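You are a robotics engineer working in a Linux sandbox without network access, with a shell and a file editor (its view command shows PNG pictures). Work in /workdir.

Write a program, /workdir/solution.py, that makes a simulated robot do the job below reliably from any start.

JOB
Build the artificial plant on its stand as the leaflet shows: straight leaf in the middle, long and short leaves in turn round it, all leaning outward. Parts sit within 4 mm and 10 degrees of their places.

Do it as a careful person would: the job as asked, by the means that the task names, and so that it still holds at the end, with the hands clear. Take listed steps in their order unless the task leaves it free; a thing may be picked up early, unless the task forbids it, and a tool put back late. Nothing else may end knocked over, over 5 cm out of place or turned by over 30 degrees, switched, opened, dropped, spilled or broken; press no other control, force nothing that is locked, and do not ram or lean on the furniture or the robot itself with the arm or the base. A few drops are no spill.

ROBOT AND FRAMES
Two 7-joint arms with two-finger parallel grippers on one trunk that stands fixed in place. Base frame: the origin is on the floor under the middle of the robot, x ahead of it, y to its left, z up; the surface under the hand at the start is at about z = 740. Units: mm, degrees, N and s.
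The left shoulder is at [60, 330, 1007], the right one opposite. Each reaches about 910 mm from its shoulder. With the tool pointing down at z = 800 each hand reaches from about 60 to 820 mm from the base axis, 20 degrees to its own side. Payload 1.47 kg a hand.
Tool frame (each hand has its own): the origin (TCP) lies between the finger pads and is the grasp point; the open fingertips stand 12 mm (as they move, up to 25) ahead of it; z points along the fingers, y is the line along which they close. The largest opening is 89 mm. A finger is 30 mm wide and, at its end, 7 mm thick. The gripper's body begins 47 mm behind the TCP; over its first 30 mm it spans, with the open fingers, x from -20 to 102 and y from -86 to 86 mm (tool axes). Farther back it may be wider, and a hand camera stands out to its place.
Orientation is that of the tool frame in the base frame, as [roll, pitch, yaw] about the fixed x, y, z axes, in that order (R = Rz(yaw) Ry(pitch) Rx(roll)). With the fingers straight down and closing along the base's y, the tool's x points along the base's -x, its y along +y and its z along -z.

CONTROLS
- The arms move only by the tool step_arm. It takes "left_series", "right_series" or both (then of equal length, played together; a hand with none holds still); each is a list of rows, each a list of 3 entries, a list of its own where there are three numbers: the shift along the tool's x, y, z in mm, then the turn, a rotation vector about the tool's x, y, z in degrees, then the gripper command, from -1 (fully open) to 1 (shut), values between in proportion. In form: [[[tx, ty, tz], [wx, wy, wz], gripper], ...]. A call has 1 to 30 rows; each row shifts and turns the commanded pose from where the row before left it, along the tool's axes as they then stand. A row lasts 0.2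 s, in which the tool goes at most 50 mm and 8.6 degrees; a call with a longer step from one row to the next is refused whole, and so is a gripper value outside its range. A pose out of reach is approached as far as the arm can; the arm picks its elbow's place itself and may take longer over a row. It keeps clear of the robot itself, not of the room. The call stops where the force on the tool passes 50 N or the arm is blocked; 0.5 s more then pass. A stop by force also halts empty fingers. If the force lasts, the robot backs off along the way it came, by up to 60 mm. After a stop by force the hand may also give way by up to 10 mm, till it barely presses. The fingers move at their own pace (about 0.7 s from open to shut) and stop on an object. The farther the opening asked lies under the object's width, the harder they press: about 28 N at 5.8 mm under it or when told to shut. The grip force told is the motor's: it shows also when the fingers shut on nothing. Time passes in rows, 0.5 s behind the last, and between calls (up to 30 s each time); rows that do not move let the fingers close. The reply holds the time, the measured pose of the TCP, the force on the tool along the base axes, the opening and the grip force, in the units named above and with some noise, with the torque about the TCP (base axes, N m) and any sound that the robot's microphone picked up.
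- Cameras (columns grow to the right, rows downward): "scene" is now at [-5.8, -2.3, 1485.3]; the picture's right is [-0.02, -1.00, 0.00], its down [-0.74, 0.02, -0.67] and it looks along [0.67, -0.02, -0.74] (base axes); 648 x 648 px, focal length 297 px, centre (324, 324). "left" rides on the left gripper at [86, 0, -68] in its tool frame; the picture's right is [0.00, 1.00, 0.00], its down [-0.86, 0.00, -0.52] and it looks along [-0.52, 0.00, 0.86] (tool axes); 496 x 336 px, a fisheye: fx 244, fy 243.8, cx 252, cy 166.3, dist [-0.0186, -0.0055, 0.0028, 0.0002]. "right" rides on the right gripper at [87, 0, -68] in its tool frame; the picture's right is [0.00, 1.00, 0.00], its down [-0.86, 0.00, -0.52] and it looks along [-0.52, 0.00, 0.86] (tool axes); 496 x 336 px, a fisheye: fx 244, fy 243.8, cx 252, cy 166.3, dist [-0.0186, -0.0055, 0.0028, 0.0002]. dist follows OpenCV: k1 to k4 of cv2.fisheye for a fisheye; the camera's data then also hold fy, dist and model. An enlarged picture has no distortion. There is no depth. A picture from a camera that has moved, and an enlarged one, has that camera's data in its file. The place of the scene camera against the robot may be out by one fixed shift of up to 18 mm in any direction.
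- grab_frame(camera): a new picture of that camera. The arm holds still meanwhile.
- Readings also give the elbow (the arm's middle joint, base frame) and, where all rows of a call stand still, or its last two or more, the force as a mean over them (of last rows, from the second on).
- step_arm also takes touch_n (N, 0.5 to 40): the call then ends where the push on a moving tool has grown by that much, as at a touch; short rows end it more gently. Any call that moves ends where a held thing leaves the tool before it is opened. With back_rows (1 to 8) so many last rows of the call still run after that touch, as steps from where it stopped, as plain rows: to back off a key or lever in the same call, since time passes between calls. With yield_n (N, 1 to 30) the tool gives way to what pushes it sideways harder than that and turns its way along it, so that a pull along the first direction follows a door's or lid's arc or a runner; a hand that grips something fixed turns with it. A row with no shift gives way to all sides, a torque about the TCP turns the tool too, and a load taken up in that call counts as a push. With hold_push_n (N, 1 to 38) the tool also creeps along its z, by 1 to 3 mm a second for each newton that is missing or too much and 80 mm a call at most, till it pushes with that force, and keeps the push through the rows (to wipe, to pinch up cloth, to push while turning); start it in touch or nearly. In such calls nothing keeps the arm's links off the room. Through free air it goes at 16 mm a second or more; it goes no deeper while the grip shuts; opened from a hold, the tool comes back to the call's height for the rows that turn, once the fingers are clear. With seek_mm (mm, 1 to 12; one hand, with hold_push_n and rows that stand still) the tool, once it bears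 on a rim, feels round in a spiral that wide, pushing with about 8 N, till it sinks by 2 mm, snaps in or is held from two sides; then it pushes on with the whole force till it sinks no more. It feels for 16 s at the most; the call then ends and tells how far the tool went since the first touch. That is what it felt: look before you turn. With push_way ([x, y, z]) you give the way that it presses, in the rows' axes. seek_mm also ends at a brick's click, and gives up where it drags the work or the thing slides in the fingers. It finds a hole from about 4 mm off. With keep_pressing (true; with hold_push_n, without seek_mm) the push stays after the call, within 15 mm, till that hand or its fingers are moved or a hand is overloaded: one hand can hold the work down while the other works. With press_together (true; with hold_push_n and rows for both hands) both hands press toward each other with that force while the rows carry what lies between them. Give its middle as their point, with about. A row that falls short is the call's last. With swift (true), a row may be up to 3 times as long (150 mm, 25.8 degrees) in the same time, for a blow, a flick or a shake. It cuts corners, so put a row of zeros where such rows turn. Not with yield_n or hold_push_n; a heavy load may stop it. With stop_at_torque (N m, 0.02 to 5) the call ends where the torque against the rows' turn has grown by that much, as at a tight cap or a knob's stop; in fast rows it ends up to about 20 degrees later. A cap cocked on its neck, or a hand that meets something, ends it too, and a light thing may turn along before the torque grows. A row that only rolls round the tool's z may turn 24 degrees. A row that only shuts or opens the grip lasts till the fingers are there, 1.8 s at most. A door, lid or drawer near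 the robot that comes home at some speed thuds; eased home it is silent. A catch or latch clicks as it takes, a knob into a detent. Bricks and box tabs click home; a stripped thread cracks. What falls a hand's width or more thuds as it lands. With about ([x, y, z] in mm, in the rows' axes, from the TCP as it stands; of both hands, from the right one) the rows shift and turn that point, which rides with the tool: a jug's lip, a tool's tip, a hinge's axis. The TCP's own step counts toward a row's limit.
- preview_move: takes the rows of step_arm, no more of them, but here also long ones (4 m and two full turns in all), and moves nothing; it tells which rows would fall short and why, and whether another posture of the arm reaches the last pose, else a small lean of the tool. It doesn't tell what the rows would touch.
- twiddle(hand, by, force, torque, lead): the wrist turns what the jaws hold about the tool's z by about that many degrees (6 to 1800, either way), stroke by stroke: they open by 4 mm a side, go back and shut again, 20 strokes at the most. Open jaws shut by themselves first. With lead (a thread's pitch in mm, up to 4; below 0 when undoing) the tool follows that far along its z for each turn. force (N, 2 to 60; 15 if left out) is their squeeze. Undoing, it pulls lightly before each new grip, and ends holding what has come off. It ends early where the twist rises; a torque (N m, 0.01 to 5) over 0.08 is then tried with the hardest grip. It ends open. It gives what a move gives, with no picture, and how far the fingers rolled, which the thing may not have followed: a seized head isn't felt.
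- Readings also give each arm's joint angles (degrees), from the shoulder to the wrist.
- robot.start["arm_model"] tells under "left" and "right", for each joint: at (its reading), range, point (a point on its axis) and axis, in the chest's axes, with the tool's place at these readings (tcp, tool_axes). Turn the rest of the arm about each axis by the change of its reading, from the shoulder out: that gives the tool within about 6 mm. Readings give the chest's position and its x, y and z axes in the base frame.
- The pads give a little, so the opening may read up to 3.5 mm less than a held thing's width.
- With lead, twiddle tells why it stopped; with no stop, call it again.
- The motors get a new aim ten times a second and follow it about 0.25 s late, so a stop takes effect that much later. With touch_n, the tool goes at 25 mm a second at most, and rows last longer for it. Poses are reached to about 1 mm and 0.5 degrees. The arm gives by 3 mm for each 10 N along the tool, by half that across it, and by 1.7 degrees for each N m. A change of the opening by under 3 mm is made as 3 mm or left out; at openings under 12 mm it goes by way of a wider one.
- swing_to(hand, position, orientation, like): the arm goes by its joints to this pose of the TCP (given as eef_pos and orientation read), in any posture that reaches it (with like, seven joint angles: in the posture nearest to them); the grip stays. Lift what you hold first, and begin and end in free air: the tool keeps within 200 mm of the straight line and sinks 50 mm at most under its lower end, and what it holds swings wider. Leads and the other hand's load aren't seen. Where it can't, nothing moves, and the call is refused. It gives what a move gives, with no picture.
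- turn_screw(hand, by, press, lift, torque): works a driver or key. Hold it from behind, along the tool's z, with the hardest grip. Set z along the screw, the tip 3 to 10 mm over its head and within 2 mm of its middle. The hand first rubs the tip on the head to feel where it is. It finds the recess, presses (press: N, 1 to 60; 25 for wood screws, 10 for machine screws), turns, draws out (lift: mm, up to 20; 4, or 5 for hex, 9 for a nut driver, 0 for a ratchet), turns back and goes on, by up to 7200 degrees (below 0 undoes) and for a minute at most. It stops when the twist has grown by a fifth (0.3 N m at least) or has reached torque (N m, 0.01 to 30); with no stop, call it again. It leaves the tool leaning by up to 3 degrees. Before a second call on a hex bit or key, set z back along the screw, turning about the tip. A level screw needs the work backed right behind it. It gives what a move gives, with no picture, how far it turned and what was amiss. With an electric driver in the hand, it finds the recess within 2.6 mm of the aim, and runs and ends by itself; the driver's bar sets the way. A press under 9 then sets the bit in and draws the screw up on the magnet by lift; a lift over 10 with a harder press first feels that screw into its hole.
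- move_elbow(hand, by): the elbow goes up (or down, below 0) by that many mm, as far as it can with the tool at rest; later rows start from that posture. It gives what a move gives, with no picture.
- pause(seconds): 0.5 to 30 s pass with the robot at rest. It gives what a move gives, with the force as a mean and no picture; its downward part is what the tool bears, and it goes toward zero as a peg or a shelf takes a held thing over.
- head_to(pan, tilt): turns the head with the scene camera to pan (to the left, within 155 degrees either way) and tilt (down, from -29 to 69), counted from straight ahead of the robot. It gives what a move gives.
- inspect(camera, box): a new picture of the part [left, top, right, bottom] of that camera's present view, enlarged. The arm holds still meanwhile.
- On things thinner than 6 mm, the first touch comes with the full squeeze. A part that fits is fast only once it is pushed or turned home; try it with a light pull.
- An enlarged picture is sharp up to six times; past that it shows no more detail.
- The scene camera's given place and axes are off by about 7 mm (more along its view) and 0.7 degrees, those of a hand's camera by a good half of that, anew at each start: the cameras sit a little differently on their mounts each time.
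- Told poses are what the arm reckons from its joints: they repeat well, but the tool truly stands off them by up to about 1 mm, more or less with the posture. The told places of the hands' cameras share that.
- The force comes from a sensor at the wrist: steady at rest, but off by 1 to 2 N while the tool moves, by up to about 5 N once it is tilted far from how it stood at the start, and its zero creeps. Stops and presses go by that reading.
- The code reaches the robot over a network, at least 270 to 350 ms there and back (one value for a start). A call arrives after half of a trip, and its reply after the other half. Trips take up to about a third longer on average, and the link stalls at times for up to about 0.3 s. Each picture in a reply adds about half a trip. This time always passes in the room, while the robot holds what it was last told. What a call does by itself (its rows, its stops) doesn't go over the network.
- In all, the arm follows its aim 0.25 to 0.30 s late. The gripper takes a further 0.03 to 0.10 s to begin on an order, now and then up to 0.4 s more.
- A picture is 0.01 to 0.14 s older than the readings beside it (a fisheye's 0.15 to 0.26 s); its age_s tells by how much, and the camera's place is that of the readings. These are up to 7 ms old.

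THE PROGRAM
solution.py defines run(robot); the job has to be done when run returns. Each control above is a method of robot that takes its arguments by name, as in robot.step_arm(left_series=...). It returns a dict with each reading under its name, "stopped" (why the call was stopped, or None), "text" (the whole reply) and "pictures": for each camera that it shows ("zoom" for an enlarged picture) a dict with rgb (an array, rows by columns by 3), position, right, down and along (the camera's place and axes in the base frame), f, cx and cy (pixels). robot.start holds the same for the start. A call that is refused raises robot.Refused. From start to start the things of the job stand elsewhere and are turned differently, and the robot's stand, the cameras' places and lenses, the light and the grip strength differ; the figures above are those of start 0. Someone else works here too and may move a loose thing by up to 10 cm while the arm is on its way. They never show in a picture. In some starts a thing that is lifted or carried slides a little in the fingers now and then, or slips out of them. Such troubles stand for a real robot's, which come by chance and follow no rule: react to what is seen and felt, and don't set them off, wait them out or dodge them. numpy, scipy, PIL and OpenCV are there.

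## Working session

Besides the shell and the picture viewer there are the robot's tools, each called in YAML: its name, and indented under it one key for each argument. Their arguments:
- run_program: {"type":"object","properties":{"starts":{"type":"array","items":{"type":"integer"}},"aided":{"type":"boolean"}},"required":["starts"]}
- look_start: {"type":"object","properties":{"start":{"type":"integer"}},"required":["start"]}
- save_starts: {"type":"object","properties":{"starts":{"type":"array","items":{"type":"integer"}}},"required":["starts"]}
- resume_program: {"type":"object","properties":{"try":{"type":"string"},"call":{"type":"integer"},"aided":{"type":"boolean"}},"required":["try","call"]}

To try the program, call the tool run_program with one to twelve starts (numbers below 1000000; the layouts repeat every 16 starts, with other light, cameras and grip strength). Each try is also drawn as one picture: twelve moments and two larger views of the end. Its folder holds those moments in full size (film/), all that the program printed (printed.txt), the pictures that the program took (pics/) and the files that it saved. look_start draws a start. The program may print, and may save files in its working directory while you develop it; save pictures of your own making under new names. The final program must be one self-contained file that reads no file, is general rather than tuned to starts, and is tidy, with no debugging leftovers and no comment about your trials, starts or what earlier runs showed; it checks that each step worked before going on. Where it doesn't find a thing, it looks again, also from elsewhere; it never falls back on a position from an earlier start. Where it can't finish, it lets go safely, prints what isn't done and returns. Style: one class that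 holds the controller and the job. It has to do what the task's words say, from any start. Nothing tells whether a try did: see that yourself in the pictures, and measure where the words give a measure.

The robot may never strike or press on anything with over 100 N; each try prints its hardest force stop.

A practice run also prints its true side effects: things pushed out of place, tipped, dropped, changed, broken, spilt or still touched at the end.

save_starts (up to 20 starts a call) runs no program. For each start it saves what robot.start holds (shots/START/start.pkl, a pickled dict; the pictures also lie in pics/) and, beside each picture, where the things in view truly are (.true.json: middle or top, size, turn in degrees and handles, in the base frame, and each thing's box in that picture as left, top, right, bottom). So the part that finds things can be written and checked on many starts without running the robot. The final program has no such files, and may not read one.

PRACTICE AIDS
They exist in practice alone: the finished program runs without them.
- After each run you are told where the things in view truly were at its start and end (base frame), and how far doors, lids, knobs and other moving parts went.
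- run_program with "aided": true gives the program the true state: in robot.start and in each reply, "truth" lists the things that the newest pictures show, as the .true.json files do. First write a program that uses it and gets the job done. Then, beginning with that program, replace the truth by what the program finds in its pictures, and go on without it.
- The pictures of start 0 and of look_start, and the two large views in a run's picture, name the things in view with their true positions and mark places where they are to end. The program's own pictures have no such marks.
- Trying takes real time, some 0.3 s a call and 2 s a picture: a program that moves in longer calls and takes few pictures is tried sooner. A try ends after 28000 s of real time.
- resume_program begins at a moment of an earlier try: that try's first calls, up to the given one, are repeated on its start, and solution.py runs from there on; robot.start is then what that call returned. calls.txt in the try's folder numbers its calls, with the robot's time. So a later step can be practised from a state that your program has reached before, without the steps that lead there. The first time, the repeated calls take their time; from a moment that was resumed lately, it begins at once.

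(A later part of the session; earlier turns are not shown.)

```bash
cd /workdir; ls; ls dev runs; wc -l dev/*.py; cat dev/build.sh
```

```text
__pycache__
dev
pics
runs
shots
solution.py
start0
dev:
base.py
build.sh
kin.py
off.py
p0_geo.py
p1_shapes.py
p2_arm.py
p3_eye.py
p4_job.py
shape.py
shape2.py
sheet.py
show.py
tail.py
v.py

runs:
002_start1
003_start2
004_start2
005_start2
006_start2
006_start4
006_start5
007_start0
007_start2
008_start0
008_start1
008_start10
008_start12
008_start14
008_start15
008_start2
008_start3
008_start5
008_start7
008_start8
009_start15
010_start15
011_start15
   80 dev/base.py
   24 dev/kin.py
   45 dev/off.py
  118 dev/p0_geo.py
  172 dev/p1_shapes.py
  229 dev/p2_arm.py
  302 dev/p3_eye.py
  368 dev/p4_job.py
   51 dev/shape.py
   36 dev/shape2.py
   11 dev/sheet.py
   18 dev/show.py
   45 dev/tail.py
   69 dev/v.py
 1568 total
#!/bin/bash
# usage: build.sh "<python body of MODE(P)>"
cd /workdir; cat dev/p0_geo.py dev/p1_shapes.py dev/p2_arm.py dev/p3_eye.py dev/p4_job.py dev/tail.py > solution.py
printf 'def MODE(P):\n    %s\n' "${1:-P.build()}" >> solution.py; python -m py_compile solution.py && wc -l solution.py
```

```bash
cd /workdir/dev; cat p0_geo.py p1_shapes.py
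```

```text
"""Builds the artificial plant: stand, pot, weight, pebble disc, then seven leaves.

Lengths are in mm and angles in radians; a pose is a 4 x 4 matrix in the base frame.
"""
from types import SimpleNamespace

import cv2
import numpy as np
from scipy import ndimage
from scipy.interpolate import CubicSpline
from scipy.optimize import least_squares
from scipy.sparse.csgraph import dijkstra
from scipy.spatial import cKDTree
from scipy.spatial.distance import cdist
from scipy.spatial.transform import Rotation

X, Y, Z = np.eye(3)
DEG = np.pi / 180
TABLE = 740.0
SIDE = {"left": 1.0, "right": -1.0}
OTHER = {"left": "right", "right": "left"}


def unit(v):
    v = np.asarray(v, float)
    return v / np.maximum(np.linalg.norm(v, axis=-1, keepdims=True), 1e-12)


def pose(place=(0, 0, 0), turn=(0, 0, 0)):
    """A pose from a place and a rotation vector or matrix."""
    T = np.eye(4)
    T[:3, :3] = turn if np.ndim(turn) == 2 else cv2.Rodrigues(np.array(turn, float))[0]
    T[:3, 3] = place
    return T


def facing(place, z, x):
    """A pose whose z axis is z and whose x axis is as near to x as it can be."""
    z = unit(z)
    y = unit(np.cross(z, x))
    return pose(place, np.column_stack([np.cross(y, z), y, z]))


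def inverse(T):
    return pose(-T[:3, :3].T @ T[:3, 3], T[:3, :3].T)


def apply(T, points):
    return np.asarray(points) @ T[:3, :3].T + T[:3, 3]


def carried(poses, balls):
    """Balls, each as middle and radius, as they lie at each of these poses."""
    middles = balls[:, :3] @ poses[..., :3, :3].swapaxes(-1, -2) + poses[..., None, :3, 3]
    return as_balls(middles, balls[:, 3])


def as_balls(middles, radius):
    return np.concatenate([middles, (np.zeros(np.shape(middles)[:-1]) + radius)[..., None]], -1)


def shifted(T, by):
    return pose(by) @ T


def turn_of(T):
    return Rotation.from_matrix(T[..., :3, :3]).as_rotvec()


def apart(A, B):
    """The distance and the angle between two poses."""
    return np.linalg.norm(A[:3, 3] - B[:3, 3]), np.linalg.norm(turn_of(inverse(A) @ B))


def between(A, B, shares):
    turn = turn_of(inverse(A) @ B)
    return np.array([shifted(A, k * (B - A)[:3, 3]) @ pose(turn=k * turn) for k in shares])


def heading(angle):
    return np.array([np.cos(angle), np.sin(angle), 0.0])


def yaw_of(T):
    return np.arctan2(T[1, 0], T[0, 0])


def grid(*axes):
    return np.stack(np.meshgrid(*axes, indexing="ij"), -1).reshape(-1, len(axes)).astype(float)


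def circle(radius, height, count=24):
    a = np.arange(count) * 2 * np.pi / count
    return np.column_stack([radius * np.cos(a), radius * np.sin(a), np.full(count, float(height))])


def loft(rings):
    """The convex edges of the solid through these rings, each as middle and two face normals."""
    rings = np.asarray(rings, float)
    ahead = np.roll(rings, -1, 1)
    sides = unit(np.cross(ahead[1:] - rings[:-1], rings[1:] - ahead[:-1]))
    caps = unit(np.cross(rings, ahead).sum(1))[:, None] + np.zeros_like(rings)
    faces = np.concatenate([-caps[:1], sides, caps[-1:]])
    edges = np.concatenate([
        np.concatenate([(rings[1:] + rings[:-1]) / 2, np.roll(sides, 1, 1), sides, rings[1:] - rings[:-1]], -1),
        np.concatenate([(rings + ahead) / 2, faces[1:], faces[:-1], ahead - rings], -1)]).reshape(-1, 4, 3)
    return edges[(np.cross(edges[:, 1], edges[:, 2]) * unit(edges[:, 3])).sum(1) > 1e-3, :3]


def painted(points, outward):
    """Edges of a patch of colour on a level face, in the form that loft gives."""
    return np.stack([points, 0.02 * outward + Z, 0.02 * outward - Z], 1)


def placed(T, edges):
    edges = edges @ T[:3, :3].T
    edges[:, 0] += T[:3, 3]
    return edges


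BLADES = {"short": (114.8, 15.0, 17.4, 20.8), "long": (159.8, 16.3, 15.0, 14.2), "straight": (184.7, 15.8, 0.0, 0.0)}
WIDTHS = CubicSpline([0, 0.1, 0.2, 0.35, 0.5, 0.65, 0.8, 0.9, 1], [0.465, 0.635, 0.787, 0.946, 1, 0.937, 0.728, 0.485, 0.02])
LEAVES = {"short": 3, "long": 3, "straight": 1}
PEG = 23.0
SLOT_RADIUS = 40.0
SOCKET_HEIGHT = 18.0
DISC_HEIGHT = 25.0
SEATS = {"pot": ("stand", 39.3), "weight": ("pot", 5.0), "disc": ("pot", 87.0)}


def midrib(kind, share):
    """The pose on a blade's middle line at this share of its length, z toward the tip."""
    top, _, lean, curl = BLADES[kind]
    return facing([0, lean * share + curl * share ** 2, 12 + (top - 12) * share], [0, lean + 2 * curl * share, top - 12], X)


def oblong(half_x, half_y, height, count=3):
    along, ones = np.linspace(-1, 1, count, endpoint=False), np.ones(count)
    return np.column_stack([half_x * np.r_[ones, -along, -ones, along], half_y * np.r_[along, ones, -along, -ones],
                            np.full(4 * count, float(height))])


def lathe(radii, heights, levels, count=24):
    return [circle(np.interp(h, heights, radii), h, count) for h in np.linspace(heights[0], heights[-1], levels)]


def wire(start, end, levels):
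    return [apply(facing(start, end - start, Y + 0.01), ring)
            for ring in lathe([2.8, 2.8], [0, np.linalg.norm(end - start)], levels, 8)]


def shape(colour, solids, extra=()):
    """What the cameras look for (edges in a colour) and what the arms keep clear of (a cloud of points)."""
    return SimpleNamespace(colour=colour, edges=np.concatenate([loft(rings) for rings in solids]),
                           cloud=np.vstack([np.reshape(rings, (-1, 3)) for rings in [*solids, *extra]]))


def leaf_shape(kind):
    """A leaf with its origin where the peg meets the collar, z along the peg and y the way it leans."""
    if kind == "straight":
        peg = [circle(2.4, -22.7, 12)] + lathe([3.9, 3.9], [-21.2, 0], 7, 12)
    else:
        peg = [oblong(5.6, 2.0, height) for height in np.linspace(-PEG, 0, 8)]
    across = np.array([1, 0.5, 0, -0.5, -1, -1, -0.5, 0, 0.5, 1])
    blade = []
    for share in np.linspace(0, 1, 33):
        half = BLADES[kind][1] * WIDTHS(share)
        section = np.column_stack([half * across, np.repeat([0.45, -0.45], 5) - 0.16 * half * across ** 2, 0 * across])
        blade.append(apply(midrib(kind, share), section))
    return shape("green", [peg, lathe([7.45, 7.45, 4.5], [0, 14, 22], 9, 16), blade])


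def stand_shape():
    """The stand with its origin on the table and x toward a leg."""
    hub, wires = 36.5 * Z, []
    for way in map(heading, np.arange(3) * 120 * DEG):
        wires += [wire(hub + 52 * way, end, 10) for end in (hub, 63.5 * way + 67 * Z, 78.6 * way + 3 * Z)]
    ring = circle(52, 36.5, 18)
    return shape("dark", wires + [wire(a, b, 4) for a, b in zip(ring, np.roll(ring, 1, 0))])


def disc_shape():
    """The disc with its origin in its top face and x toward a slot; it is known by the slots' frames."""
    body = shape("green", [lathe([58, 58], [-DISC_HEIGHT, 0], 4, 48), lathe([10.5, 10.5], [0, SOCKET_HEIGHT], 4, 12)],
                 [circle(radius, 0, radius) for radius in (20, 30, 40, 50)])
    along = np.linspace(-0.7, 0.7, 5)[:, None]
    frame = np.concatenate([painted(SLOT_RADIUS * X + out * far + along * side, np.tile(out, (5, 1)))
                            for out, far, side in ((X, 5.95, 9.45 * Y), (-X, 5.95, 9.45 * Y),
                                                   (Y, 9.45, 5.95 * X), (-Y, 9.45, 5.95 * X))])
    body.edges = np.concatenate([placed(pose(turn=k * 60 * DEG * Z), frame) for k in range(6)])
    return body


def board(across, up):
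    """A point of the leaflet's sloping board, from the middle of its lower edge."""
    return np.multiply.outer(across, Y) + np.multiply.outer(up, [0.5, 0, 0.866])


def leaflet_shape():
    across, up, depth = grid(np.linspace(-210, 210, 43), np.linspace(0, 306, 31), np.linspace(0, 1, 14)).T
    points = board(across, up) + np.outer(depth * (193 - up * 0.6), X)
    return SimpleNamespace(cloud=points[(depth == 0) | (abs(across) == 210)])


SHAPES = {
    "leaflet": leaflet_shape(),
    "stand": stand_shape(),
    "pot": shape("red", [lathe([50.2, 54, 57.6, 62.3, 64.5, 65.8], [0, 20, 40, 60, 78, 97.6], 13, 48)]),
    "weight": shape("dark", [lathe([45, 45], [0, 22], 4, 48), lathe([10, 10], [22, 52], 7, 16)],
                    [circle(radius, 22, radius) for radius in (20, 28, 36)]),
    "disc": disc_shape(),
    **{kind: leaf_shape(kind) for kind in BLADES},
}

# What marks a thing from above: a height, and rings (colour, inner and outer radius, weight) at that height.
TARGETS = {
    "disc": (DISC_HEIGHT, [("dark", 0, 56, 1), ("dark", 64, 80, -1), ("green", 33, 47, 2), ("red", 0, 56, -1)]),
    "pot": (97, [("red", 0, 62, 1), ("red", 72, 90, -1)]),
    "weight": (50, [("dark", 0, 8, 1), ("dark", 18, 40, -1), ("green", 0, 25, -2), ("red", 0, 40, -1)]),
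    "stand": (36.5, [("dark", 49, 55, 1), ("dark", 36, 44, -0.5), ("dark", 60, 68, -0.5)]),
}
SYMMETRY = {"disc": 60 * DEG, "stand": 120 * DEG}
# Patches of colour in the leaflet's drawings: colour, place across and up the board.
PRINT = [("red", 83, 202), ("red", -20, 51), ("green", -20, 95), ("green", -141, 104), ("green", -113, 85),
         ("green", -111, 51), ("green", -171, 51), ("green", -141, 35), ("green", 170, 93), ("green", 80, 90)]
CELL = 3.0
CELLS = grid(np.arange(200, 1060, CELL), np.arange(-690, 690, CELL), [TABLE]).reshape(-1, 460, 3).astype(np.float32)
FLAT = np.array([10, 10, 0, 0, 0, 0.2])
FREE = np.array([10, 10, 10, 0.2, 0.2, 0.2])

# Where the cameras go for the survey (x, y to the own side, z, slant forward), and the parts of their view that are used.
STATIONS = [(380, 420, 1230, 0), (660, 420, 1200, 0), (660, 130, 1200, 0), (380, 130, 1230, 0), (500, 290, 1180, 0.5)]
TILES = [(90, 10, 262, 220), (242, 10, 414, 220)]

OPEN = 89.0
CAMERA = pose([86.5, 0, -68], np.column_stack([Y, unit([-0.855, 0, -0.52]), unit([-0.52, 0, 0.855])]))
MAST = as_balls(grid([-30], [0], np.arange(760, 1560, 50)), 50)


def fingertip(opening):
    """How far the fingertips stand ahead of the TCP."""
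    return np.sqrt(55 ** 2 - (opening / 2 - 10) ** 2) - 29.8


def gripper(opening):
    """The hand as balls in the tool frame."""
    pad, tip = opening / 2, fingertip(opening)
    finger = [[x, pad + y, tip, 0] for x in (-15, 15) for y in (0, 7)]
    for back, radius, count in ((3.5, 3.5, 5), (10, 5, 4), (19, 7, 3), (30, 9, 3), (44, 14, 1)):
        finger += [[x, pad + radius, tip - back, radius] for x in np.linspace(radius - 15, 15 - radius, count)]
    finger += [[0, pad + 18, tip - 61, 17], [0, pad / 2 + 38, tip / 2 - 76, 22], [0, 20, -74, 25], [0, 16, -112, 38]]
    body = [[0, 0, -150, 44], [0, 0, -190, 46], [0, 0, -235, 50], [86, 0, -68, 28], [82, 0, -92, 26], [55, 0, -125, 22]]
    return np.vstack([finger, np.multiply(finger, [1, -1, 1, 1]), body])


def collar_grasps():
    """Tool poses on a leaf that take it by the collar, with a cost and the height up to which the pads reach."""
    tip, axis, grasps = fingertip(15), np.outer(np.arange(-80, 80), Z), []
    for lean, bite, end in grid(np.arange(-70, 71, 10) * DEG, [4.5, 6.5, 9], [12, 20, 28]):
        T = facing((tip * np.cos(lean) + 15 * abs(np.sin(lean)) - bite) * Y, [0, -np.cos(lean), -np.sin(lean)], Z)
        x, _, z = apply(inverse(T), axis).T
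        T = shifted(T, (end - axis[(abs(x) < 15) & (z < tip) & (z > tip - 37), 2].max()) * Z)
        for roll, flip in grid(np.arange(24) * 15 * DEG, [0, np.pi]):
            cost = 0.9 * abs(lean) + (9 - bite) / 6 + (end - 12) / 8 + 0.5 * abs(np.sin(roll))
            grasps.append((pose(turn=roll * Z) @ T @ pose(turn=flip * Z), cost, end))
    return [np.array(column) for column in zip(*grasps)]


def blade_grasps(kind):
    """Tool poses on a leaf that take its blade by the faces, from the tip."""
    pad = midrib(kind, 1 - 34 / (BLADES[kind][0] - 12)) @ pose(-0.9 * Y, np.pi * Y)
    return np.array([pad @ pose(turn=flip * Z) @ pose(-6.5 * Z) for flip in (0, np.pi)])


def upright_grasps(kind):
    """Tool poses on the stand (a spoke), the pot (its rim), the weight (its knob) or the disc (its socket), with costs."""
    touch, turns, leans = {"stand": (pose([28, 0, 36.5], np.pi * X) @ pose(-14 * Z), 3, [0, -15, 15, -30, 30]),
                           "pot": (pose([0, 63.2, 86], (np.pi - 4 * DEG) * X) @ pose(-8 * Z), 24, [0, -15, 15, -30, 30]),
                           "weight": (pose(51 * Z, np.pi * X), 24, [0, -15, 15, -30, 30]),
                           "disc": (pose(28 * Z, np.pi * X), 24, [0, -15, 15, -30, 30])}[kind]
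    options = grid(np.arange(turns) * 2 * np.pi / turns, [0, np.pi], np.radians(leans))
    about = pose(fingertip(20) * Z)
    poses = [pose(2 * abs(np.sin(lean)) * 7.5 * Z, turn * Z) @ touch @ pose(turn=flip * Z) @ about @ pose(turn=lean * Y) @ inverse(about)
             for turn, flip, lean in options]
    return np.array(poses), 8 * abs(options[:, 2])


COLLAR_GRASPS = collar_grasps()
# For each kind: the opening before the grip, and the least and the most that the jaws read when they hold it.
GRIPS = {"stand": (24, 1.5, 9), "pot": (24, 1, 9), "weight": (40, 16, 23), "disc": (38, 16, 25), **{kind: (29, 9, 29) for kind in BLADES}}
```

```bash
cd /workdir/dev; cat p2_arm.py
```

```text
class Planter:
    """The controller of the two arms and their cameras, and the job."""

    def __init__(self, robot):
        self.robot = robot
        self.state = dict(robot.start)
        self.random = np.random.default_rng(0)
        self.arms = {hand: self.arm_model(hand) for hand in SIDE}
        self.opening = {hand: OPEN for hand in SIDE}
        self.mount = {hand: np.eye(4) for hand in SIDE}
        self.white = {hand: self.table_colour(self.state["pictures"][hand]["rgb"]) for hand in SIDE}
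        self.rest = {hand: self.plan(hand, facing([330, 500 * side, 1150], -Z, X)[None, None])[0][0, 0] for hand, side in SIDE.items()}
        self.things, self.batches = {}, []
        self.floor, self.inset, self.site = TABLE + 270, None, None

    # Kinematics

    def arm_model(self, hand):
        model, chest = self.state["arm_model"][hand], np.array(self.state["chest position"])
        axes = unit(model["axis"])
        return SimpleNamespace(at=np.radians(model["at"]), range=np.radians(model["range"]), axes=axes,
                               points=model["point"] + chest, crosses=np.cross(np.eye(3), axes[:, None]),
                               tool=facing(model["tcp"] + chest, model["tool_axes"][2], model["tool_axes"][0]))

    def tool(self, hand):
        turn = Rotation.from_euler("xyz", self.state[hand + "_orientation"], degrees=True)
        return pose(self.state[hand + "_eef_pos"], turn.as_matrix())

    def joints(self, hand):
        return np.radians(self.state[hand + "_joint angles"])

    def links(self, hand, postures):
        """The tool's pose and each joint's point and axis, for each of these postures."""
        arm, T, points, axes = self.arms[hand], np.tile(np.eye(4), (len(postures), 1, 1)), [], []
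        joint = T.copy()
        for point, axis, cross, angle in zip(arm.points, arm.axes, arm.crosses, (postures - arm.at).T[..., None, None]):
            points.append(T[:, :3, :3] @ point + T[:, :3, 3])
            axes.append(T[:, :3, :3] @ axis)
            joint[:, :3, :3] = np.eye(3) + np.sin(angle) * cross + (1 - np.cos(angle)) * (cross @ cross)
            joint[:, :3, 3] = point - joint[:, :3, :3] @ point
            T = T @ joint
        return T @ arm.tool, np.stack(points, 1), np.stack(axes, 1)

    def solve(self, hand, goals, postures):
        """Elbow-up postures for these tool poses, from first guesses, and the strain of each (infinite: out of reach)."""
        q, miss, busy = np.array(postures), np.zeros(len(goals)), np.arange(len(goals))
        free = np.arange(7) != 2
        for _ in range(45):
            T, points, axes = self.links(hand, q[busy])
            error = np.hstack([(goals[busy] - T)[:, :3, 3] / 200, turn_of(goals[busy, :3, :3] @ T[:, :3, :3].swapaxes(1, 2))])
            J = np.concatenate([np.cross(axes, T[:, None, :3, 3] - points) / 200, axes], 2) * free[:, None]
            step = (J @ np.linalg.solve(J.swapaxes(1, 2) @ J + 0.002 * np.eye(6), error[..., None]))[..., 0]
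            q[busy] += step * np.minimum(1, 0.4 / (abs(step).max(1, keepdims=True) + 1e-9))
            q[:, 3] = np.maximum(q[:, 3], 24 * DEG)
            miss[busy] = np.linalg.norm(error, axis=1) * 200
            busy = busy[miss[busy] > 0.2]
            if not len(busy):
                break
        q = (q + np.pi) % (2 * np.pi) - np.pi
        low, high = self.arms[hand].range.T
        low = np.maximum(low, np.radians([-120, -90, -180, 22, -150, 2, -180]))
        high = np.minimum(high, np.radians([120, 110, 180, 172, 150, 160, 180]))
        margin = np.minimum(q - low, high - q)
        strain = 3 * np.exp(-abs(margin) / (15 * DEG)).sum(1) + 0.2 * abs(q[:, 4])
        return q, np.where((miss < 0.5) & (margin.min(1) > 4 * DEG), strain, np.inf)

    def plan(self, hand, tracks):
        """Postures along each track of tool poses, and each track's worst strain."""
        count = len(tracks)
        guesses = np.radians([[0, 0, 0, 100, roll, 70, 0] for roll in (0, 90, -90)]).repeat(count, 0)
        goals, arm = np.tile(tracks[:, 0], (3, 1, 1)), self.arms[hand]
        wrist = goals[:, :3, 3] - 247 * goals[:, :3, 2] - arm.points[0]
        guesses[:, 0] = np.arctan2(wrist[:, 1], wrist[:, 0]) * arm.axes[0, 2]
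        q, strain = self.solve(hand, goals, guesses)
        best = strain.reshape(3, count).argmin(0) * count + np.arange(count)
        postures, strain = [q[best]], strain[best]
        for k in range(1, tracks.shape[1]):
            q, more = self.solve(hand, tracks[:, k], postures[-1])
            strain = np.where(abs(q - postures[-1]).max(1) < 70 * DEG, np.maximum(strain, more), np.inf)
            postures.append(q)
        return np.stack(postures, 1), strain

    # Clearance

    def cloud(self, name):
        return apply(self.things[name].T, self.things[name].shape.cloud)

    def hand_balls(self, hand):
        """The hand and what it holds, in the tool frame."""
        loads = [as_balls(apply(thing.hold, thing.shape.cloud[::7]), 2) for thing in self.things.values() if thing.hand == hand]
        return np.vstack([gripper(self.opening[hand]), *loads])

    def arm_balls(self, hand, postures):
        _, points, axes = self.links(hand, postures)
        shoulder, upper, elbow, wrist = (points[:, k] for k in (1, 2, 3, 5))
        bend = wrist + axes[:, 4] * ((elbow - wrist) * axes[:, 4]).sum(1, keepdims=True)
        middles = [shoulder + 0.75 * (upper - shoulder), elbow]
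        middles += [bend + k * (wrist - bend) for k in np.linspace(0.1, 1, 6)]
        return as_balls(np.stack(middles, 1), np.array([65, 75, 65, 60, 55, 55, 55, 62]))

    def body(self, hand, posture=None):
        """The whole arm as balls, in its present posture or in the one given."""
        postures = np.array([self.joints(hand) if posture is None else posture])
        tool = self.tool(hand) if posture is None else self.links(hand, postures)[0][0]
        return np.vstack([carried(tool, gripper(self.opening[hand])), self.arm_balls(hand, postures)[0]])

    def room(self, hand, skip=(), other=None, table=True):
        """A function that gives each set of balls its least gap to the things, the table and the rest of the robot."""
        clouds = [self.cloud(name) for name, thing in self.things.items() if name not in skip and thing.hand != hand]
        tree = cKDTree(np.vstack(clouds + [np.zeros((1, 3))]))
        bases = [as_balls(arm.points[0] - grid([0], [0], [0, 100, 200]), 70) for arm in self.arms.values()]
        robot = np.vstack([self.body(OTHER[hand]) if other is None else other, MAST, *bases])

        def gap(balls):
            middles = balls[..., :3].reshape(-1, 3)
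            near = np.minimum(tree.query(middles, distance_upper_bound=150)[0], (cdist(middles, robot[:, :3]) - robot[:, 3]).min(1))
            if table:
                near = np.minimum(near, middles[:, 2] - np.where(abs(middles[:, 1]) > 720, TABLE + 280, self.floor))
            return (near.reshape(balls.shape[:-1]) - balls[..., 3]).min(-1)
        return gap

    def posture_gap(self, hand, postures, gap):
        tools = self.links(hand, postures)[0]
        return np.minimum(gap(carried(tools, self.hand_balls(hand))), gap(self.arm_balls(hand, postures)))

    # Motion

    def note(self, reply):
        self.state.update(reply)
        for thing in self.things.values():
            if thing.hand:
                thing.T = self.tool(thing.hand) @ thing.hold
        return reply["stopped"]

    def follow(self, hand, poses, stride=35.0, **options):
        """Leads the tool through these poses; tells whether it got to the last."""
        now, rows = self.tool(hand), []
        for goal in poses:
            distance, angle = apart(now, goal)
            count = int(max(distance / stride, angle / (8 * DEG))) + 1
            for then in between(now, goal, np.arange(1, count + 1) / count):
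                step, now = inverse(now) @ then, then
                rows.append([step[:3, 3].tolist(), np.degrees(turn_of(step)).tolist(), 1 - 2 * self.opening[hand] / OPEN])
        for first in range(0, len(rows), 30):
            if self.note(self.robot.step_arm(**{hand + "_series": rows[first:first + 30]}, **options)):
                return False
        distance, angle = apart(self.tool(hand), poses[-1])
        return distance < 5 and angle < 3 * DEG

    def move(self, hand, goal, stride=35.0, **options):
        return self.follow(hand, [goal], stride, **options)

    def jaws(self, hand, opening):
        """Sets the opening and tells the width reached."""
        self.opening[hand] = opening
        self.note(self.robot.step_arm(**{hand + "_series": [[[0, 0, 0], [0, 0, 0], 1 - 2 * opening / OPEN]]}))
        return self.state[hand + "_grip_width"]

    def route(self, hand, goal):
        """The corners of a way through joint space to this posture, with as much room as can be had."""
        start, gap = self.joints(hand), self.room(hand)
        upright = any(thing.hand == hand and thing.kind in TARGETS for thing in self.things.values())
        noise = (self.random.normal(size=(120, 7)) - [0, 0.8, 0, 0.3, 0, 0, 0]) * self.random.uniform(0.1, 1.2, (120, 1))
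        noise *= np.radians([22, 18, 0, 18, 0, 0, 25] if upright else [22, 18, 0, 18, 15, 12, 25])
        noise[:, 5] -= noise[:, 1] + noise[:, 3]
        nodes = start + np.clip(self.random.uniform(-0.4, 1.4, (120, 1)), 0, 1) * (goal - start) + noise
        low, high = np.radians([[-115, -85, -90, 35, -145, 12, -170], [115, 100, 90, 165, 145, 150, 170]])
        nodes = np.vstack([start, goal, np.clip(nodes, low, high)])
        gaps, checked = self.posture_gap(hand, nodes, gap), {}
        weights = np.array([1, 1, 0.5, 0.8, 0.5, 0.5, 0.3])
        for margin in (45, 20, 8):
            needs = np.minimum(margin, gaps - 3)
            usable = (gaps > margin) | (np.arange(len(nodes)) < 2)
            lengths = (cdist(nodes * weights, nodes * weights) + 0.15) * np.outer(usable, usable)
            for _ in range(60):
                way, before = [1], dijkstra(lengths, indices=0, return_predecessors=True)[1]
                while way[0] > 0:
                    way.insert(0, before[way[0]])
                if way[0] < 0:
                    break
                for a, b in zip(way, way[1:]):
                    if (a, b) not in checked:
                        checked[a, b] = self.posture_gap(hand, self.sweep(nodes[a], nodes[b], 2 * DEG), gap)
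                    steps = np.arange(len(checked[a, b]))
                    if (checked[a, b] < np.minimum(margin, np.minimum(needs[a] + 2 * steps, needs[b] + 2 * steps[::-1]))).any():
                        lengths[a, b] = 0
                        break
                else:
                    return nodes[way[1:]]
        return None

    @staticmethod
    def sweep(start, end, stride):
        return np.linspace(start, end, int(abs(end - start).max() / stride) + 2)

    def travel(self, hand, posture, goal=None):
        """Takes the arm round everything known to this posture, and the tool to its exact pose if one is given."""
        for _ in range(2):
            corners = self.route(hand, posture)
            if corners is None:
                continue
            for corner in corners:
                poses = self.links(hand, self.sweep(self.joints(hand), corner, 6 * DEG))[0][1:]
                if not self.follow(hand, poses) and self.state["stopped"]:
                    return False
                if abs(self.joints(hand) - corner).max() > 40 * DEG or apart(self.tool(hand), poses[-1])[0] > 10:
                    if not self.swing(hand, corner):
                        break
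            else:
                return goal is None or self.move(hand, goal)
        return False

    def swing(self, hand, posture):
        T = self.links(hand, posture[None])[0][0]
        angles = np.degrees([np.arctan2(T[2, 1], T[2, 2]), -np.arcsin(T[2, 0]), yaw_of(T)])
        try:
            return not self.note(self.robot.swing_to(hand=hand, position=T[:3, 3].tolist(), orientation=angles.tolist(),
                                                     like=np.degrees(posture).tolist()))
        except self.robot.Refused:
            return False

    def reach(self, hand, goal):
        postures, strain = self.plan(hand, goal[None, None])
        return np.isfinite(strain[0]) and self.travel(hand, postures[0, 0])

    def park(self, hand):
        return abs(self.joints(hand) - self.rest[hand]).max() < 10 * DEG or self.travel(hand, self.rest[hand])
```

```bash
cd /workdir/dev; cat p3_eye.py
```

```text
    # Pictures

    @staticmethod
    def table_colour(rgb):
        light = np.log(cv2.blur(rgb.astype(np.float32), (5, 5)) + 12).reshape(-1, 3)
        light = light[light.sum(1) > np.percentile(light.sum(1), 65)]
        return np.median(light - light.mean(1, keepdims=True), 0)

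    def snap(self, hand, box, skip=()):
        """An enlarged picture as maps of colours, with how near the robot and the things not skipped come in it."""
        shot = self.robot.inspect(camera=hand, box=[int(edge) for edge in box])["pictures"]["zoom"]
        light = np.log(cv2.GaussianBlur(shot["rgb"].astype(np.float32), (0, 0), 0.7) + 12) - self.white[hand]
        tint = light @ np.float32([-1.5, 2.5, -1])
        green, red = np.clip((tint - 0.1) / 0.45, 0, 1), np.clip(-tint / 0.3, 0, 1)
        warmth = light[..., 0] - light[..., 2]
        maps = {"green": green, "red": red, "not red": 1 - red, "dark": -light.mean(2) / 0.9,
                "wood": np.clip((warmth - 0.3) / 0.25, 0, 1) * (red < 0.5) * (green < 0.5)}
        told = facing(shot["position"], shot["along"], shot["right"])
        view = SimpleNamespace(hand=hand, told=told, camera=told @ self.mount[hand], maps=maps, focal=shot["f"],
                               centre=np.array([shot["cx"], shot["cy"]]) - 0.5, size=light.shape[:2])
        view.robot = np.vstack([self.body(OTHER[hand]), carried(self.tool(hand), gripper(self.state[hand + "_grip_width"])[:-6])])
        return self.shade(view, skip)

    def shade(self, view, skip=()):
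        balls = np.vstack([view.robot] + [as_balls(self.cloud(name), 2.5 if thing.kind in BLADES else 5)
                                          for name, thing in self.things.items() if name not in skip])
        pixels, depths = self.project(view, balls[:, :3])
        radii = balls[:, 3] * view.focal / np.maximum(depths, 1)
        inside = (depths > 25) & (abs(pixels - view.size[0] / 2).max(1) < view.size[0] / 2 + radii)
        view.depth = np.full(view.size, 1e4, np.float32)
        for k in sorted(np.flatnonzero(inside), key=lambda k: -depths[k]):
            cv2.circle(view.depth, (int(pixels[k, 0]), int(pixels[k, 1])), int(radii[k] + 1), float(depths[k]), -1)
        return view

    @staticmethod
    def project(view, points):
        back = inverse(view.camera).astype(points.dtype)
        local = (points.reshape(-1, 3) @ back[:3, :3].T + back[:3, 3]).reshape(points.shape)
        return local[..., :2] * (view.focal / np.maximum(local[..., 2:], 1)) + view.centre.astype(points.dtype), local[..., 2]

    def sample(self, view, colour, points):
        """The colour's value at a table of points; not a number where they are hidden or outside the picture."""
        pixels, depths = self.project(view, points)
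        pixels = pixels.astype(np.float32)
        values = cv2.remap(view.maps[colour], pixels, None, cv2.INTER_LINEAR, borderValue=np.nan)
        values[depths > cv2.remap(view.depth, pixels, None, cv2.INTER_NEAREST) + 12] = np.nan
        return values

    def blend(self, views, colour, points, least=1):
        """The colour's mean over the views that show each point, if there are enough of them."""
        values = np.array([self.sample(view, colour, points) for view in views])
        seen = np.isfinite(values).sum(0)
        return np.where(seen >= least, np.nansum(values, 0) / np.maximum(seen, 1), np.nan).astype(np.float32)

    def peek(self, hand, point, radius, skip=()):
        """A picture of a point's surroundings from where the hand is."""
        local = apply(inverse(self.tool(hand) @ CAMERA), point)
        distance = np.linalg.norm(local)
        middle = np.array([252, 166]) + 242 * np.arccos(local[2] / distance) * unit(local[:2])
        half = max(244 * np.arctan(radius / distance), 30)
        middle = np.clip(middle, 30, [466, 306])
        return self.snap(hand, np.clip(np.r_[middle - half, middle + half], 0, [496, 336, 496, 336]), skip)

    def look(self, hand, point, radius, skip=(), ways=(-Z,), distance=270.0, earlier=(), roll=None):
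        """Takes the hand's camera to where it sees the point well, nearly along one of the ways and not as earlier."""
        ways, count = unit(ways), 240
        rays = unit(ways[self.random.integers(len(ways), size=count)]
                    + self.random.normal(size=(count, 3)) * self.random.uniform(0, 0.6, (count, 1)))
        ranges = distance * self.random.uniform(1, 1.4, count)
        tools = np.array([facing(point - ray * far, ray, heading(self.random.uniform(0, 7)))
                          for ray, far in zip(rays, ranges)]) @ inverse(CAMERA)
        postures, cost = self.plan(hand, tools[:, None])
        postures = postures[:, 0]
        sight = self.room(hand, skip, table=False)(as_balls(point - rays[:, None] * np.arange(22, distance, 10)[:, None], 0))
        cost += 0.3 * abs(postures - self.joints(hand)).max(1) * (roll is None) + ranges / distance
        cost += 3 * np.arccos(np.minimum((rays @ ways.T).max(1), 1)) + np.maximum(16 - sight, 0) / 4
        if roll is not None:
            cost += abs(postures[:, 6] - roll)
        for view in earlier:
            cost += 4 * np.exp((rays @ unit(point - view.camera[:3, 3]) - 1) / 0.1)
        cost[(self.posture_gap(hand, postures, self.room(hand)) < 22) | (rays[:, 2] > -0.35)] = np.inf
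        for k in np.argsort(cost)[:4]:
            if np.isfinite(cost[k]) and self.travel(hand, postures[k]):
                return [self.peek(hand, point, radius, skip)]
        return []

    # Fitting shapes to pictures

    @staticmethod
    def outline(view, edges):
        """The points of a shape's outline in a view, and the outward direction at each."""
        rays = edges[:, 0] - view.camera[:3, 3]
        first, second = np.einsum("nij,nj->in", edges[:, 1:], rays)
        on = first * second < 0
        return edges[on, 0], unit(edges[on, 1] * abs(second[on, None]) + edges[on, 2] * abs(first[on, None]))

    def borders(self, view, colour, edges, span):
        """Where the colour ends near each outline point that shows: point, direction, offset, contrast, span searched."""
        points, ways = self.outline(view, edges)
        span = np.hypot(span, 3.5 * np.linalg.norm(edges[0, 0] - view.camera[:3, 3]) / view.focal)
        steps = np.linspace(-span, span, 17)
        values = self.sample(view, colour, points[:, None] + ways[:, None] * steps[:, None])
        shown = np.isfinite(values[:, 6:11]).all(1)
        falls = np.nan_to_num(values[shown, :-2] - values[shown, 2:])
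        beside = abs(np.arange(15) - np.argmax(falls * (1 - 0.5 * (steps[1:-1] / span) ** 2), 1)[:, None])
        weights = np.maximum(falls, 0) ** 2 * (beside <= 2)
        offsets = weights @ steps[1:-1] / (weights.sum(1) + 1e-9)
        contrast = np.clip((falls * (beside <= 3)).sum(1) / 1.6, 0, 1)
        return np.column_stack([points[shown], ways[shown], offsets, contrast, np.full(len(offsets), span)])

    def fit(self, shape, T, views, spans, slack, colour=None):
        """The pose near T at which the shape's outline lies on the pictures' borders, and how much of it does."""
        for span in spans:
            edges = placed(T, shape.edges)
            found = np.vstack([self.borders(view, colour or shape.colour, edges, span) for view in views])
            points, ways, (offsets, contrast, searched) = found[:, :3], found[:, 3:6], found[:, 6:].T
            J = np.hstack([ways, np.cross(points - T[:3, 3], ways)]) * slack / searched[:, None]
            offsets, change = offsets / searched, np.zeros(6)
            for _ in range(3):
                weights = contrast ** 2 / (1 + (5 * (offsets - J @ change)) ** 2)
                change = np.linalg.solve(J.T @ (J * weights[:, None]) + np.eye(6) / 4, J.T @ (weights * offsets))
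            change *= slack
            T = pose(T[:3, 3] + change[:3], pose(turn=change[3:])[:3, :3] @ T[:3, :3])
        return T, (contrast * np.exp(-(3 * offsets) ** 2)).sum() / (len(offsets) + 15)

    def scan(self, kind, T, views, span):
        """The level shift and turn of an upright thing at which its outline has the most contrast."""
        shape, found = SHAPES[kind], []
        shifts = grid(*[np.arange(-span, span + 1, 2)] * 2, [0]).astype(np.float32)[:, None]
        for angle in np.arange(-0.5, 0.5, 1 / 20) * SYMMETRY[kind] if kind in SYMMETRY else [0]:
            turned, total = T @ pose(turn=angle * Z), 0
            for view in views:
                points, ways = (part[::len(part) // 100 + 1] for part in self.outline(view, placed(turned, shape.edges)))
                inner, outer = (self.sample(view, shape.colour, shifts + np.float32(points + ways * k)) for k in (-1.5, 1.5))
                total = total + np.nansum(np.minimum(inner - outer, 0.8), 1)
            found.append((total.max(), shifted(turned, shifts[total.argmax(), 0])))
        return max(found, key=lambda each: each[0])[1]

    def showing(self, views, point, most=5):
        """The views that show the point's surroundings, the nearest first."""
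        probes = point + circle(25, 0, 6)[None]
        views = [view for view in views if np.isfinite(self.sample(view, "dark", probes)).mean() > 0.6]
        return sorted(views, key=lambda view: np.linalg.norm(view.camera[:3, 3] - point))[:most]

    # Finding things

    def enter(self, name, kind, T, shape=None):
        self.things[name] = SimpleNamespace(kind=kind, shape=shape or SHAPES[kind], T=T, hand=None, hold=None, done=False)
        self.rest_on_table(name)

    def rest_on_table(self, name):
        self.things[name].T = shifted(self.things[name].T, max(TABLE - self.cloud(name)[:, 2].min(), 0) * Z)

    def find_table(self, views):
        """How far inside the table's edge each cell lies."""
        dark = self.blend(views, "dark", CELLS)
        bright = ndimage.binary_opening(dark < np.nanpercentile(dark, 40) + 0.7, iterations=2)
        labels = ndimage.label(bright & (self.blend(views, "green", CELLS) < 0.15))[0]
        top = labels == np.bincount(labels[labels > 0]).argmax()
        inside = cv2.fillConvexPoly(np.zeros(top.shape, np.uint8), cv2.convexHull(np.argwhere(top)[:, ::-1]), 1)
        self.inset = ndimage.distance_transform_edt(np.pad(inside, 1))[1:-1, 1:-1] * CELL

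    def find_upright(self, kind, views, alone=False):
        """Looks all over the table for the stand, the pot, the weight or the disc; alone judges by single views."""
        height, rings = TARGETS[kind]
        radius, score, layers = np.hypot(*np.mgrid[-30:31, -30:31]) * CELL, 0, {}
        for colour, inner, outer, weight in rings:
            if colour not in layers:
                layer = self.blend(views, colour, CELLS + np.float32(height * Z))
                layers[colour] = np.nan_to_num(layer, nan=np.nanmedian(layer))
            ring = np.float32((radius >= inner) & (radius <= outer))
            score = score + weight * cv2.filter2D(layers[colour], -1, ring / ring.sum())
        peaks = (score == ndimage.maximum_filter(score, 15)) & (self.inset > 25)
        found = [(None, 0)]
        for cell in CELLS[peaks][np.argsort(-score[peaks])[:8]]:
            T = pose(cell + (kind == "disc") * DISC_HEIGHT * Z)
            near = self.showing(views, cell + height * Z, 1 if alone else 4)
            if near:
                found.append(self.fit(SHAPES[kind], self.scan(kind, T, near, 14 if alone else 6), near, [3, 1, 1], FLAT))
        T, match = max(found, key=lambda each: each[1])
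        self.log(kind, [round(f[1], 2) for f in found[1:]])
        if match > 0.25:
            self.enter(kind, kind, T)

    def find_leaflet(self, views):
        places, found = CELLS[len(CELLS) // 2::2, ::2], []
        for angle in np.arange(-24, 25, 4) * DEG:
            T = pose(turn=angle * Z)
            score = sum(cv2.blur(np.nan_to_num(self.blend(views, colour, places + np.float32(apply(T, board(across, up))))), (2, 2))
                        for colour, across, up in PRINT)
            found.append((score.max(), shifted(T, places.reshape(-1, 3)[score.argmax()])))
        match, T = max(found, key=lambda each: each[0])
        self.log("leaflet", match)
        if match > 0.35 * len(PRINT):
            self.enter("leaflet", "leaflet", T)

    def find_racks(self, views):
        wood = ndimage.binary_opening(self.blend(views, "wood", CELLS + np.float32(28 * Z)) > 0.6, iterations=2)
        labels, count = ndimage.label(ndimage.binary_closing(wood, np.ones((13, 13))) & (self.inset > 0))
        for label in range(1, count + 1):
            if (labels == label).sum() * CELL ** 2 > 3000:
                middle, size, angle = cv2.minAreaRect(CELLS[labels == label][:, :2].copy())
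                points = grid(*[np.linspace(-side / 2, side / 2, int(side / 6) + 2) for side in size], [2, 10, 19, 28])
                rim = (abs(points[:, :2]) == np.divide(size, 2)).any(1)
                self.enter(f"rack {label}", "rack", pose([*middle, TABLE], angle * DEG * Z),
                           SimpleNamespace(cloud=points[rim | (points[:, 2] == 28)]))

    def green_space(self, views):
        """The points of space that are green in nearly every view that shows them."""
        cells, points = CELLS[self.inset > 0], []
        for height in np.arange(4, 215, 4):
            layer = (cells + np.float32(height * Z))[:len(cells) // 100 * 100].reshape(-1, 100, 3)
            points.append(layer[self.blend(views, "green", layer, 2) > 0.68])
        points = np.vstack(points).astype(float)
        for name, thing in self.things.items():
            if thing.kind == "disc" or thing.kind == "leaflet" or thing.done:
                points = points[cKDTree(self.cloud(name)).query(points)[0] > (6 if thing.kind == "disc" else 16)]
        return points

    def streak(self, points):
        """Which of the points lie along the best straight run of them, low ones counting most."""
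        worth = np.exp((TABLE - points[:, 2]) / 40) + 0.1
        ends = points[self.random.choice(len(points), (2, 4000), p=worth / worth.sum())]
        ends = ends[:, abs(np.linalg.norm(ends[1] - ends[0], axis=1) - 90) < 60][:, :250]
        best = np.linalg.norm(points - points[0], axis=1) < 20
        for start, end in zip(*ends):
            relative = points - (start + end) / 2
            along = relative @ unit(end - start)
            near = ((relative ** 2).sum(1) - along ** 2 < 14 ** 2) & (abs(along) < 130)
            if worth @ near > worth @ best:
                runs = ndimage.label(np.histogram(along[near], 26, (-130, 130))[0])[0]
                run = runs[np.clip((along + 130) // 10, 0, 25).astype(int)]
                near &= run == np.bincount(run[near]).argmax()
                best = near if worth @ near > worth @ best else best
        return best

    def best_leaf(self, guesses, views):
        """The kind, pose and match of the guess that fits best."""
        fits = [(kind, T, 0) for kind, T in guesses]
        for spans, keep in (([12, 8, 5], 10), ([5, 4, 3, 2], 3), ([2, 1, 1, 1], 1)):
            fits = [(kind, *self.fit(SHAPES[kind], T, views, spans, FREE)) for kind, T, _ in fits]
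            fits = [(kind, T, match - max(TABLE - 3 - apply(T, SHAPES[kind].cloud)[:, 2].min(), 0) / 40) for kind, T, match in fits]
            fits = sorted(fits, key=lambda each: -each[2])[:keep]
        return fits[0]

    @staticmethod
    def leaf_guesses(kinds, middle, axis, shifts=(0,)):
        """Leaves of these kinds along an axis through this middle, in several turns about it."""
        for kind in kinds:
            chord = facing(midrib(kind, 0.42)[:3, 3], midrib(kind, 1)[:3, 3] + PEG * Z, X)
            for roll in np.arange(0, 180 if kind == "straight" else 360, 60) * DEG:
                for shift in shifts:
                    yield kind, facing(middle, axis, np.cross(axis, Z + 0.2 * X)) @ pose(shift * Z, roll * Z) @ inverse(chord)

    def find_leaves(self, views):
        """Explains the green in the views by leaves, the plainest first."""
        points = self.green_space(views)
        for _ in range(16):
            wanted = [kind for kind, count in LEAVES.items() if len(self.named(kind)) < count]
            if not wanted or len(points) < 30:
                break
            run = self.streak(points)
            middle = points[run].mean(0)
            axis, near = np.linalg.svd(points[run] - middle, full_matrices=False)[2][0], self.showing(views, middle, 6)
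            kind, T, match = self.best_leaf([guess for way in (axis, -axis) for guess in self.leaf_guesses(BLADES, middle, way)], near)
            self.log("leaf", len(points), run.sum(), middle.round(), axis.round(2), len(near), kind, round(match, 2))
            if match > 0.45 and kind in wanted:
                name = next(name for name in (f"{kind} leaf {k}" for k in (1, 2, 3)) if name not in self.things)
                self.enter(name, kind, T)
                rays = [cKDTree(unit(self.cloud(name) - view.camera[:3, 3])).query(unit(points - view.camera[:3, 3]))[0] for view in near]
                run = np.mean(np.array(rays) < 0.012, 0) > 0.45
            points = points[~run]

    def named(self, kind):
        return [name for name, thing in self.things.items() if thing.kind == kind]

    # Calibration of the hands' cameras

    def disc_marks(self, view, T):
        """Where the six slots of a disc near T show in a view, or None."""
        T = self.fit(SHAPES["disc"], self.scan("disc", T, [view], 16), [view], [3, 2], FLAT)[0]
        T, match = self.fit(SHAPES["disc"], T, [view], [2, 1, 0.5, 0.5], FREE / 3)
        return self.project(view, apply(T, circle(SLOT_RADIUS, 0, 6)))[0] if match > 0.35 else None

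    def adjust(self, batches):
        """The cameras' places on their mounts, and the disc's in each batch of views, that agree best; and the misfit."""
        def errors(x):
            mounts, rows = {hand: pose(x[k:k + 3], x[k + 3:k + 6]) for hand, k in zip(SIDE, (0, 6))}, []
            for (T, views), change in zip(batches, x[12:].reshape(-1, 6)):
                slots = apply(T @ pose(change[:3], change[3:]), circle(SLOT_RADIUS, 0, 6))
                for view in views:
                    view.camera = view.told @ mounts[view.hand]
                    pixels, depths = self.project(view, slots)
                    error = (pixels - view.marks) * depths[:, None] / view.focal
                    rows += [error.mean(0) / 0.6, (error - error.mean(0)).ravel() / 0.15]
            return np.concatenate(rows + [x / scale])
        scale = np.concatenate([[4, 4, 4, 0.01, 0.01, 0.01]] * 2 + [[50, 50, 2, 0.02, 0.02, 1]] * len(batches))
        x = least_squares(errors, 0 * scale, x_scale=scale).x
        last = errors(x)[:-len(x)].reshape(-1, 14)[-len(batches[-1][1]):]
        mounts = {hand: pose(x[k:k + 3], x[k + 3:k + 6]) for hand, k in zip(SIDE, (0, 6))}
        return mounts, batches[-1][0] @ pose(x[-6:-3], x[-3:]), 0.6 * np.sqrt(np.mean(last[:, :2] ** 2))
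```

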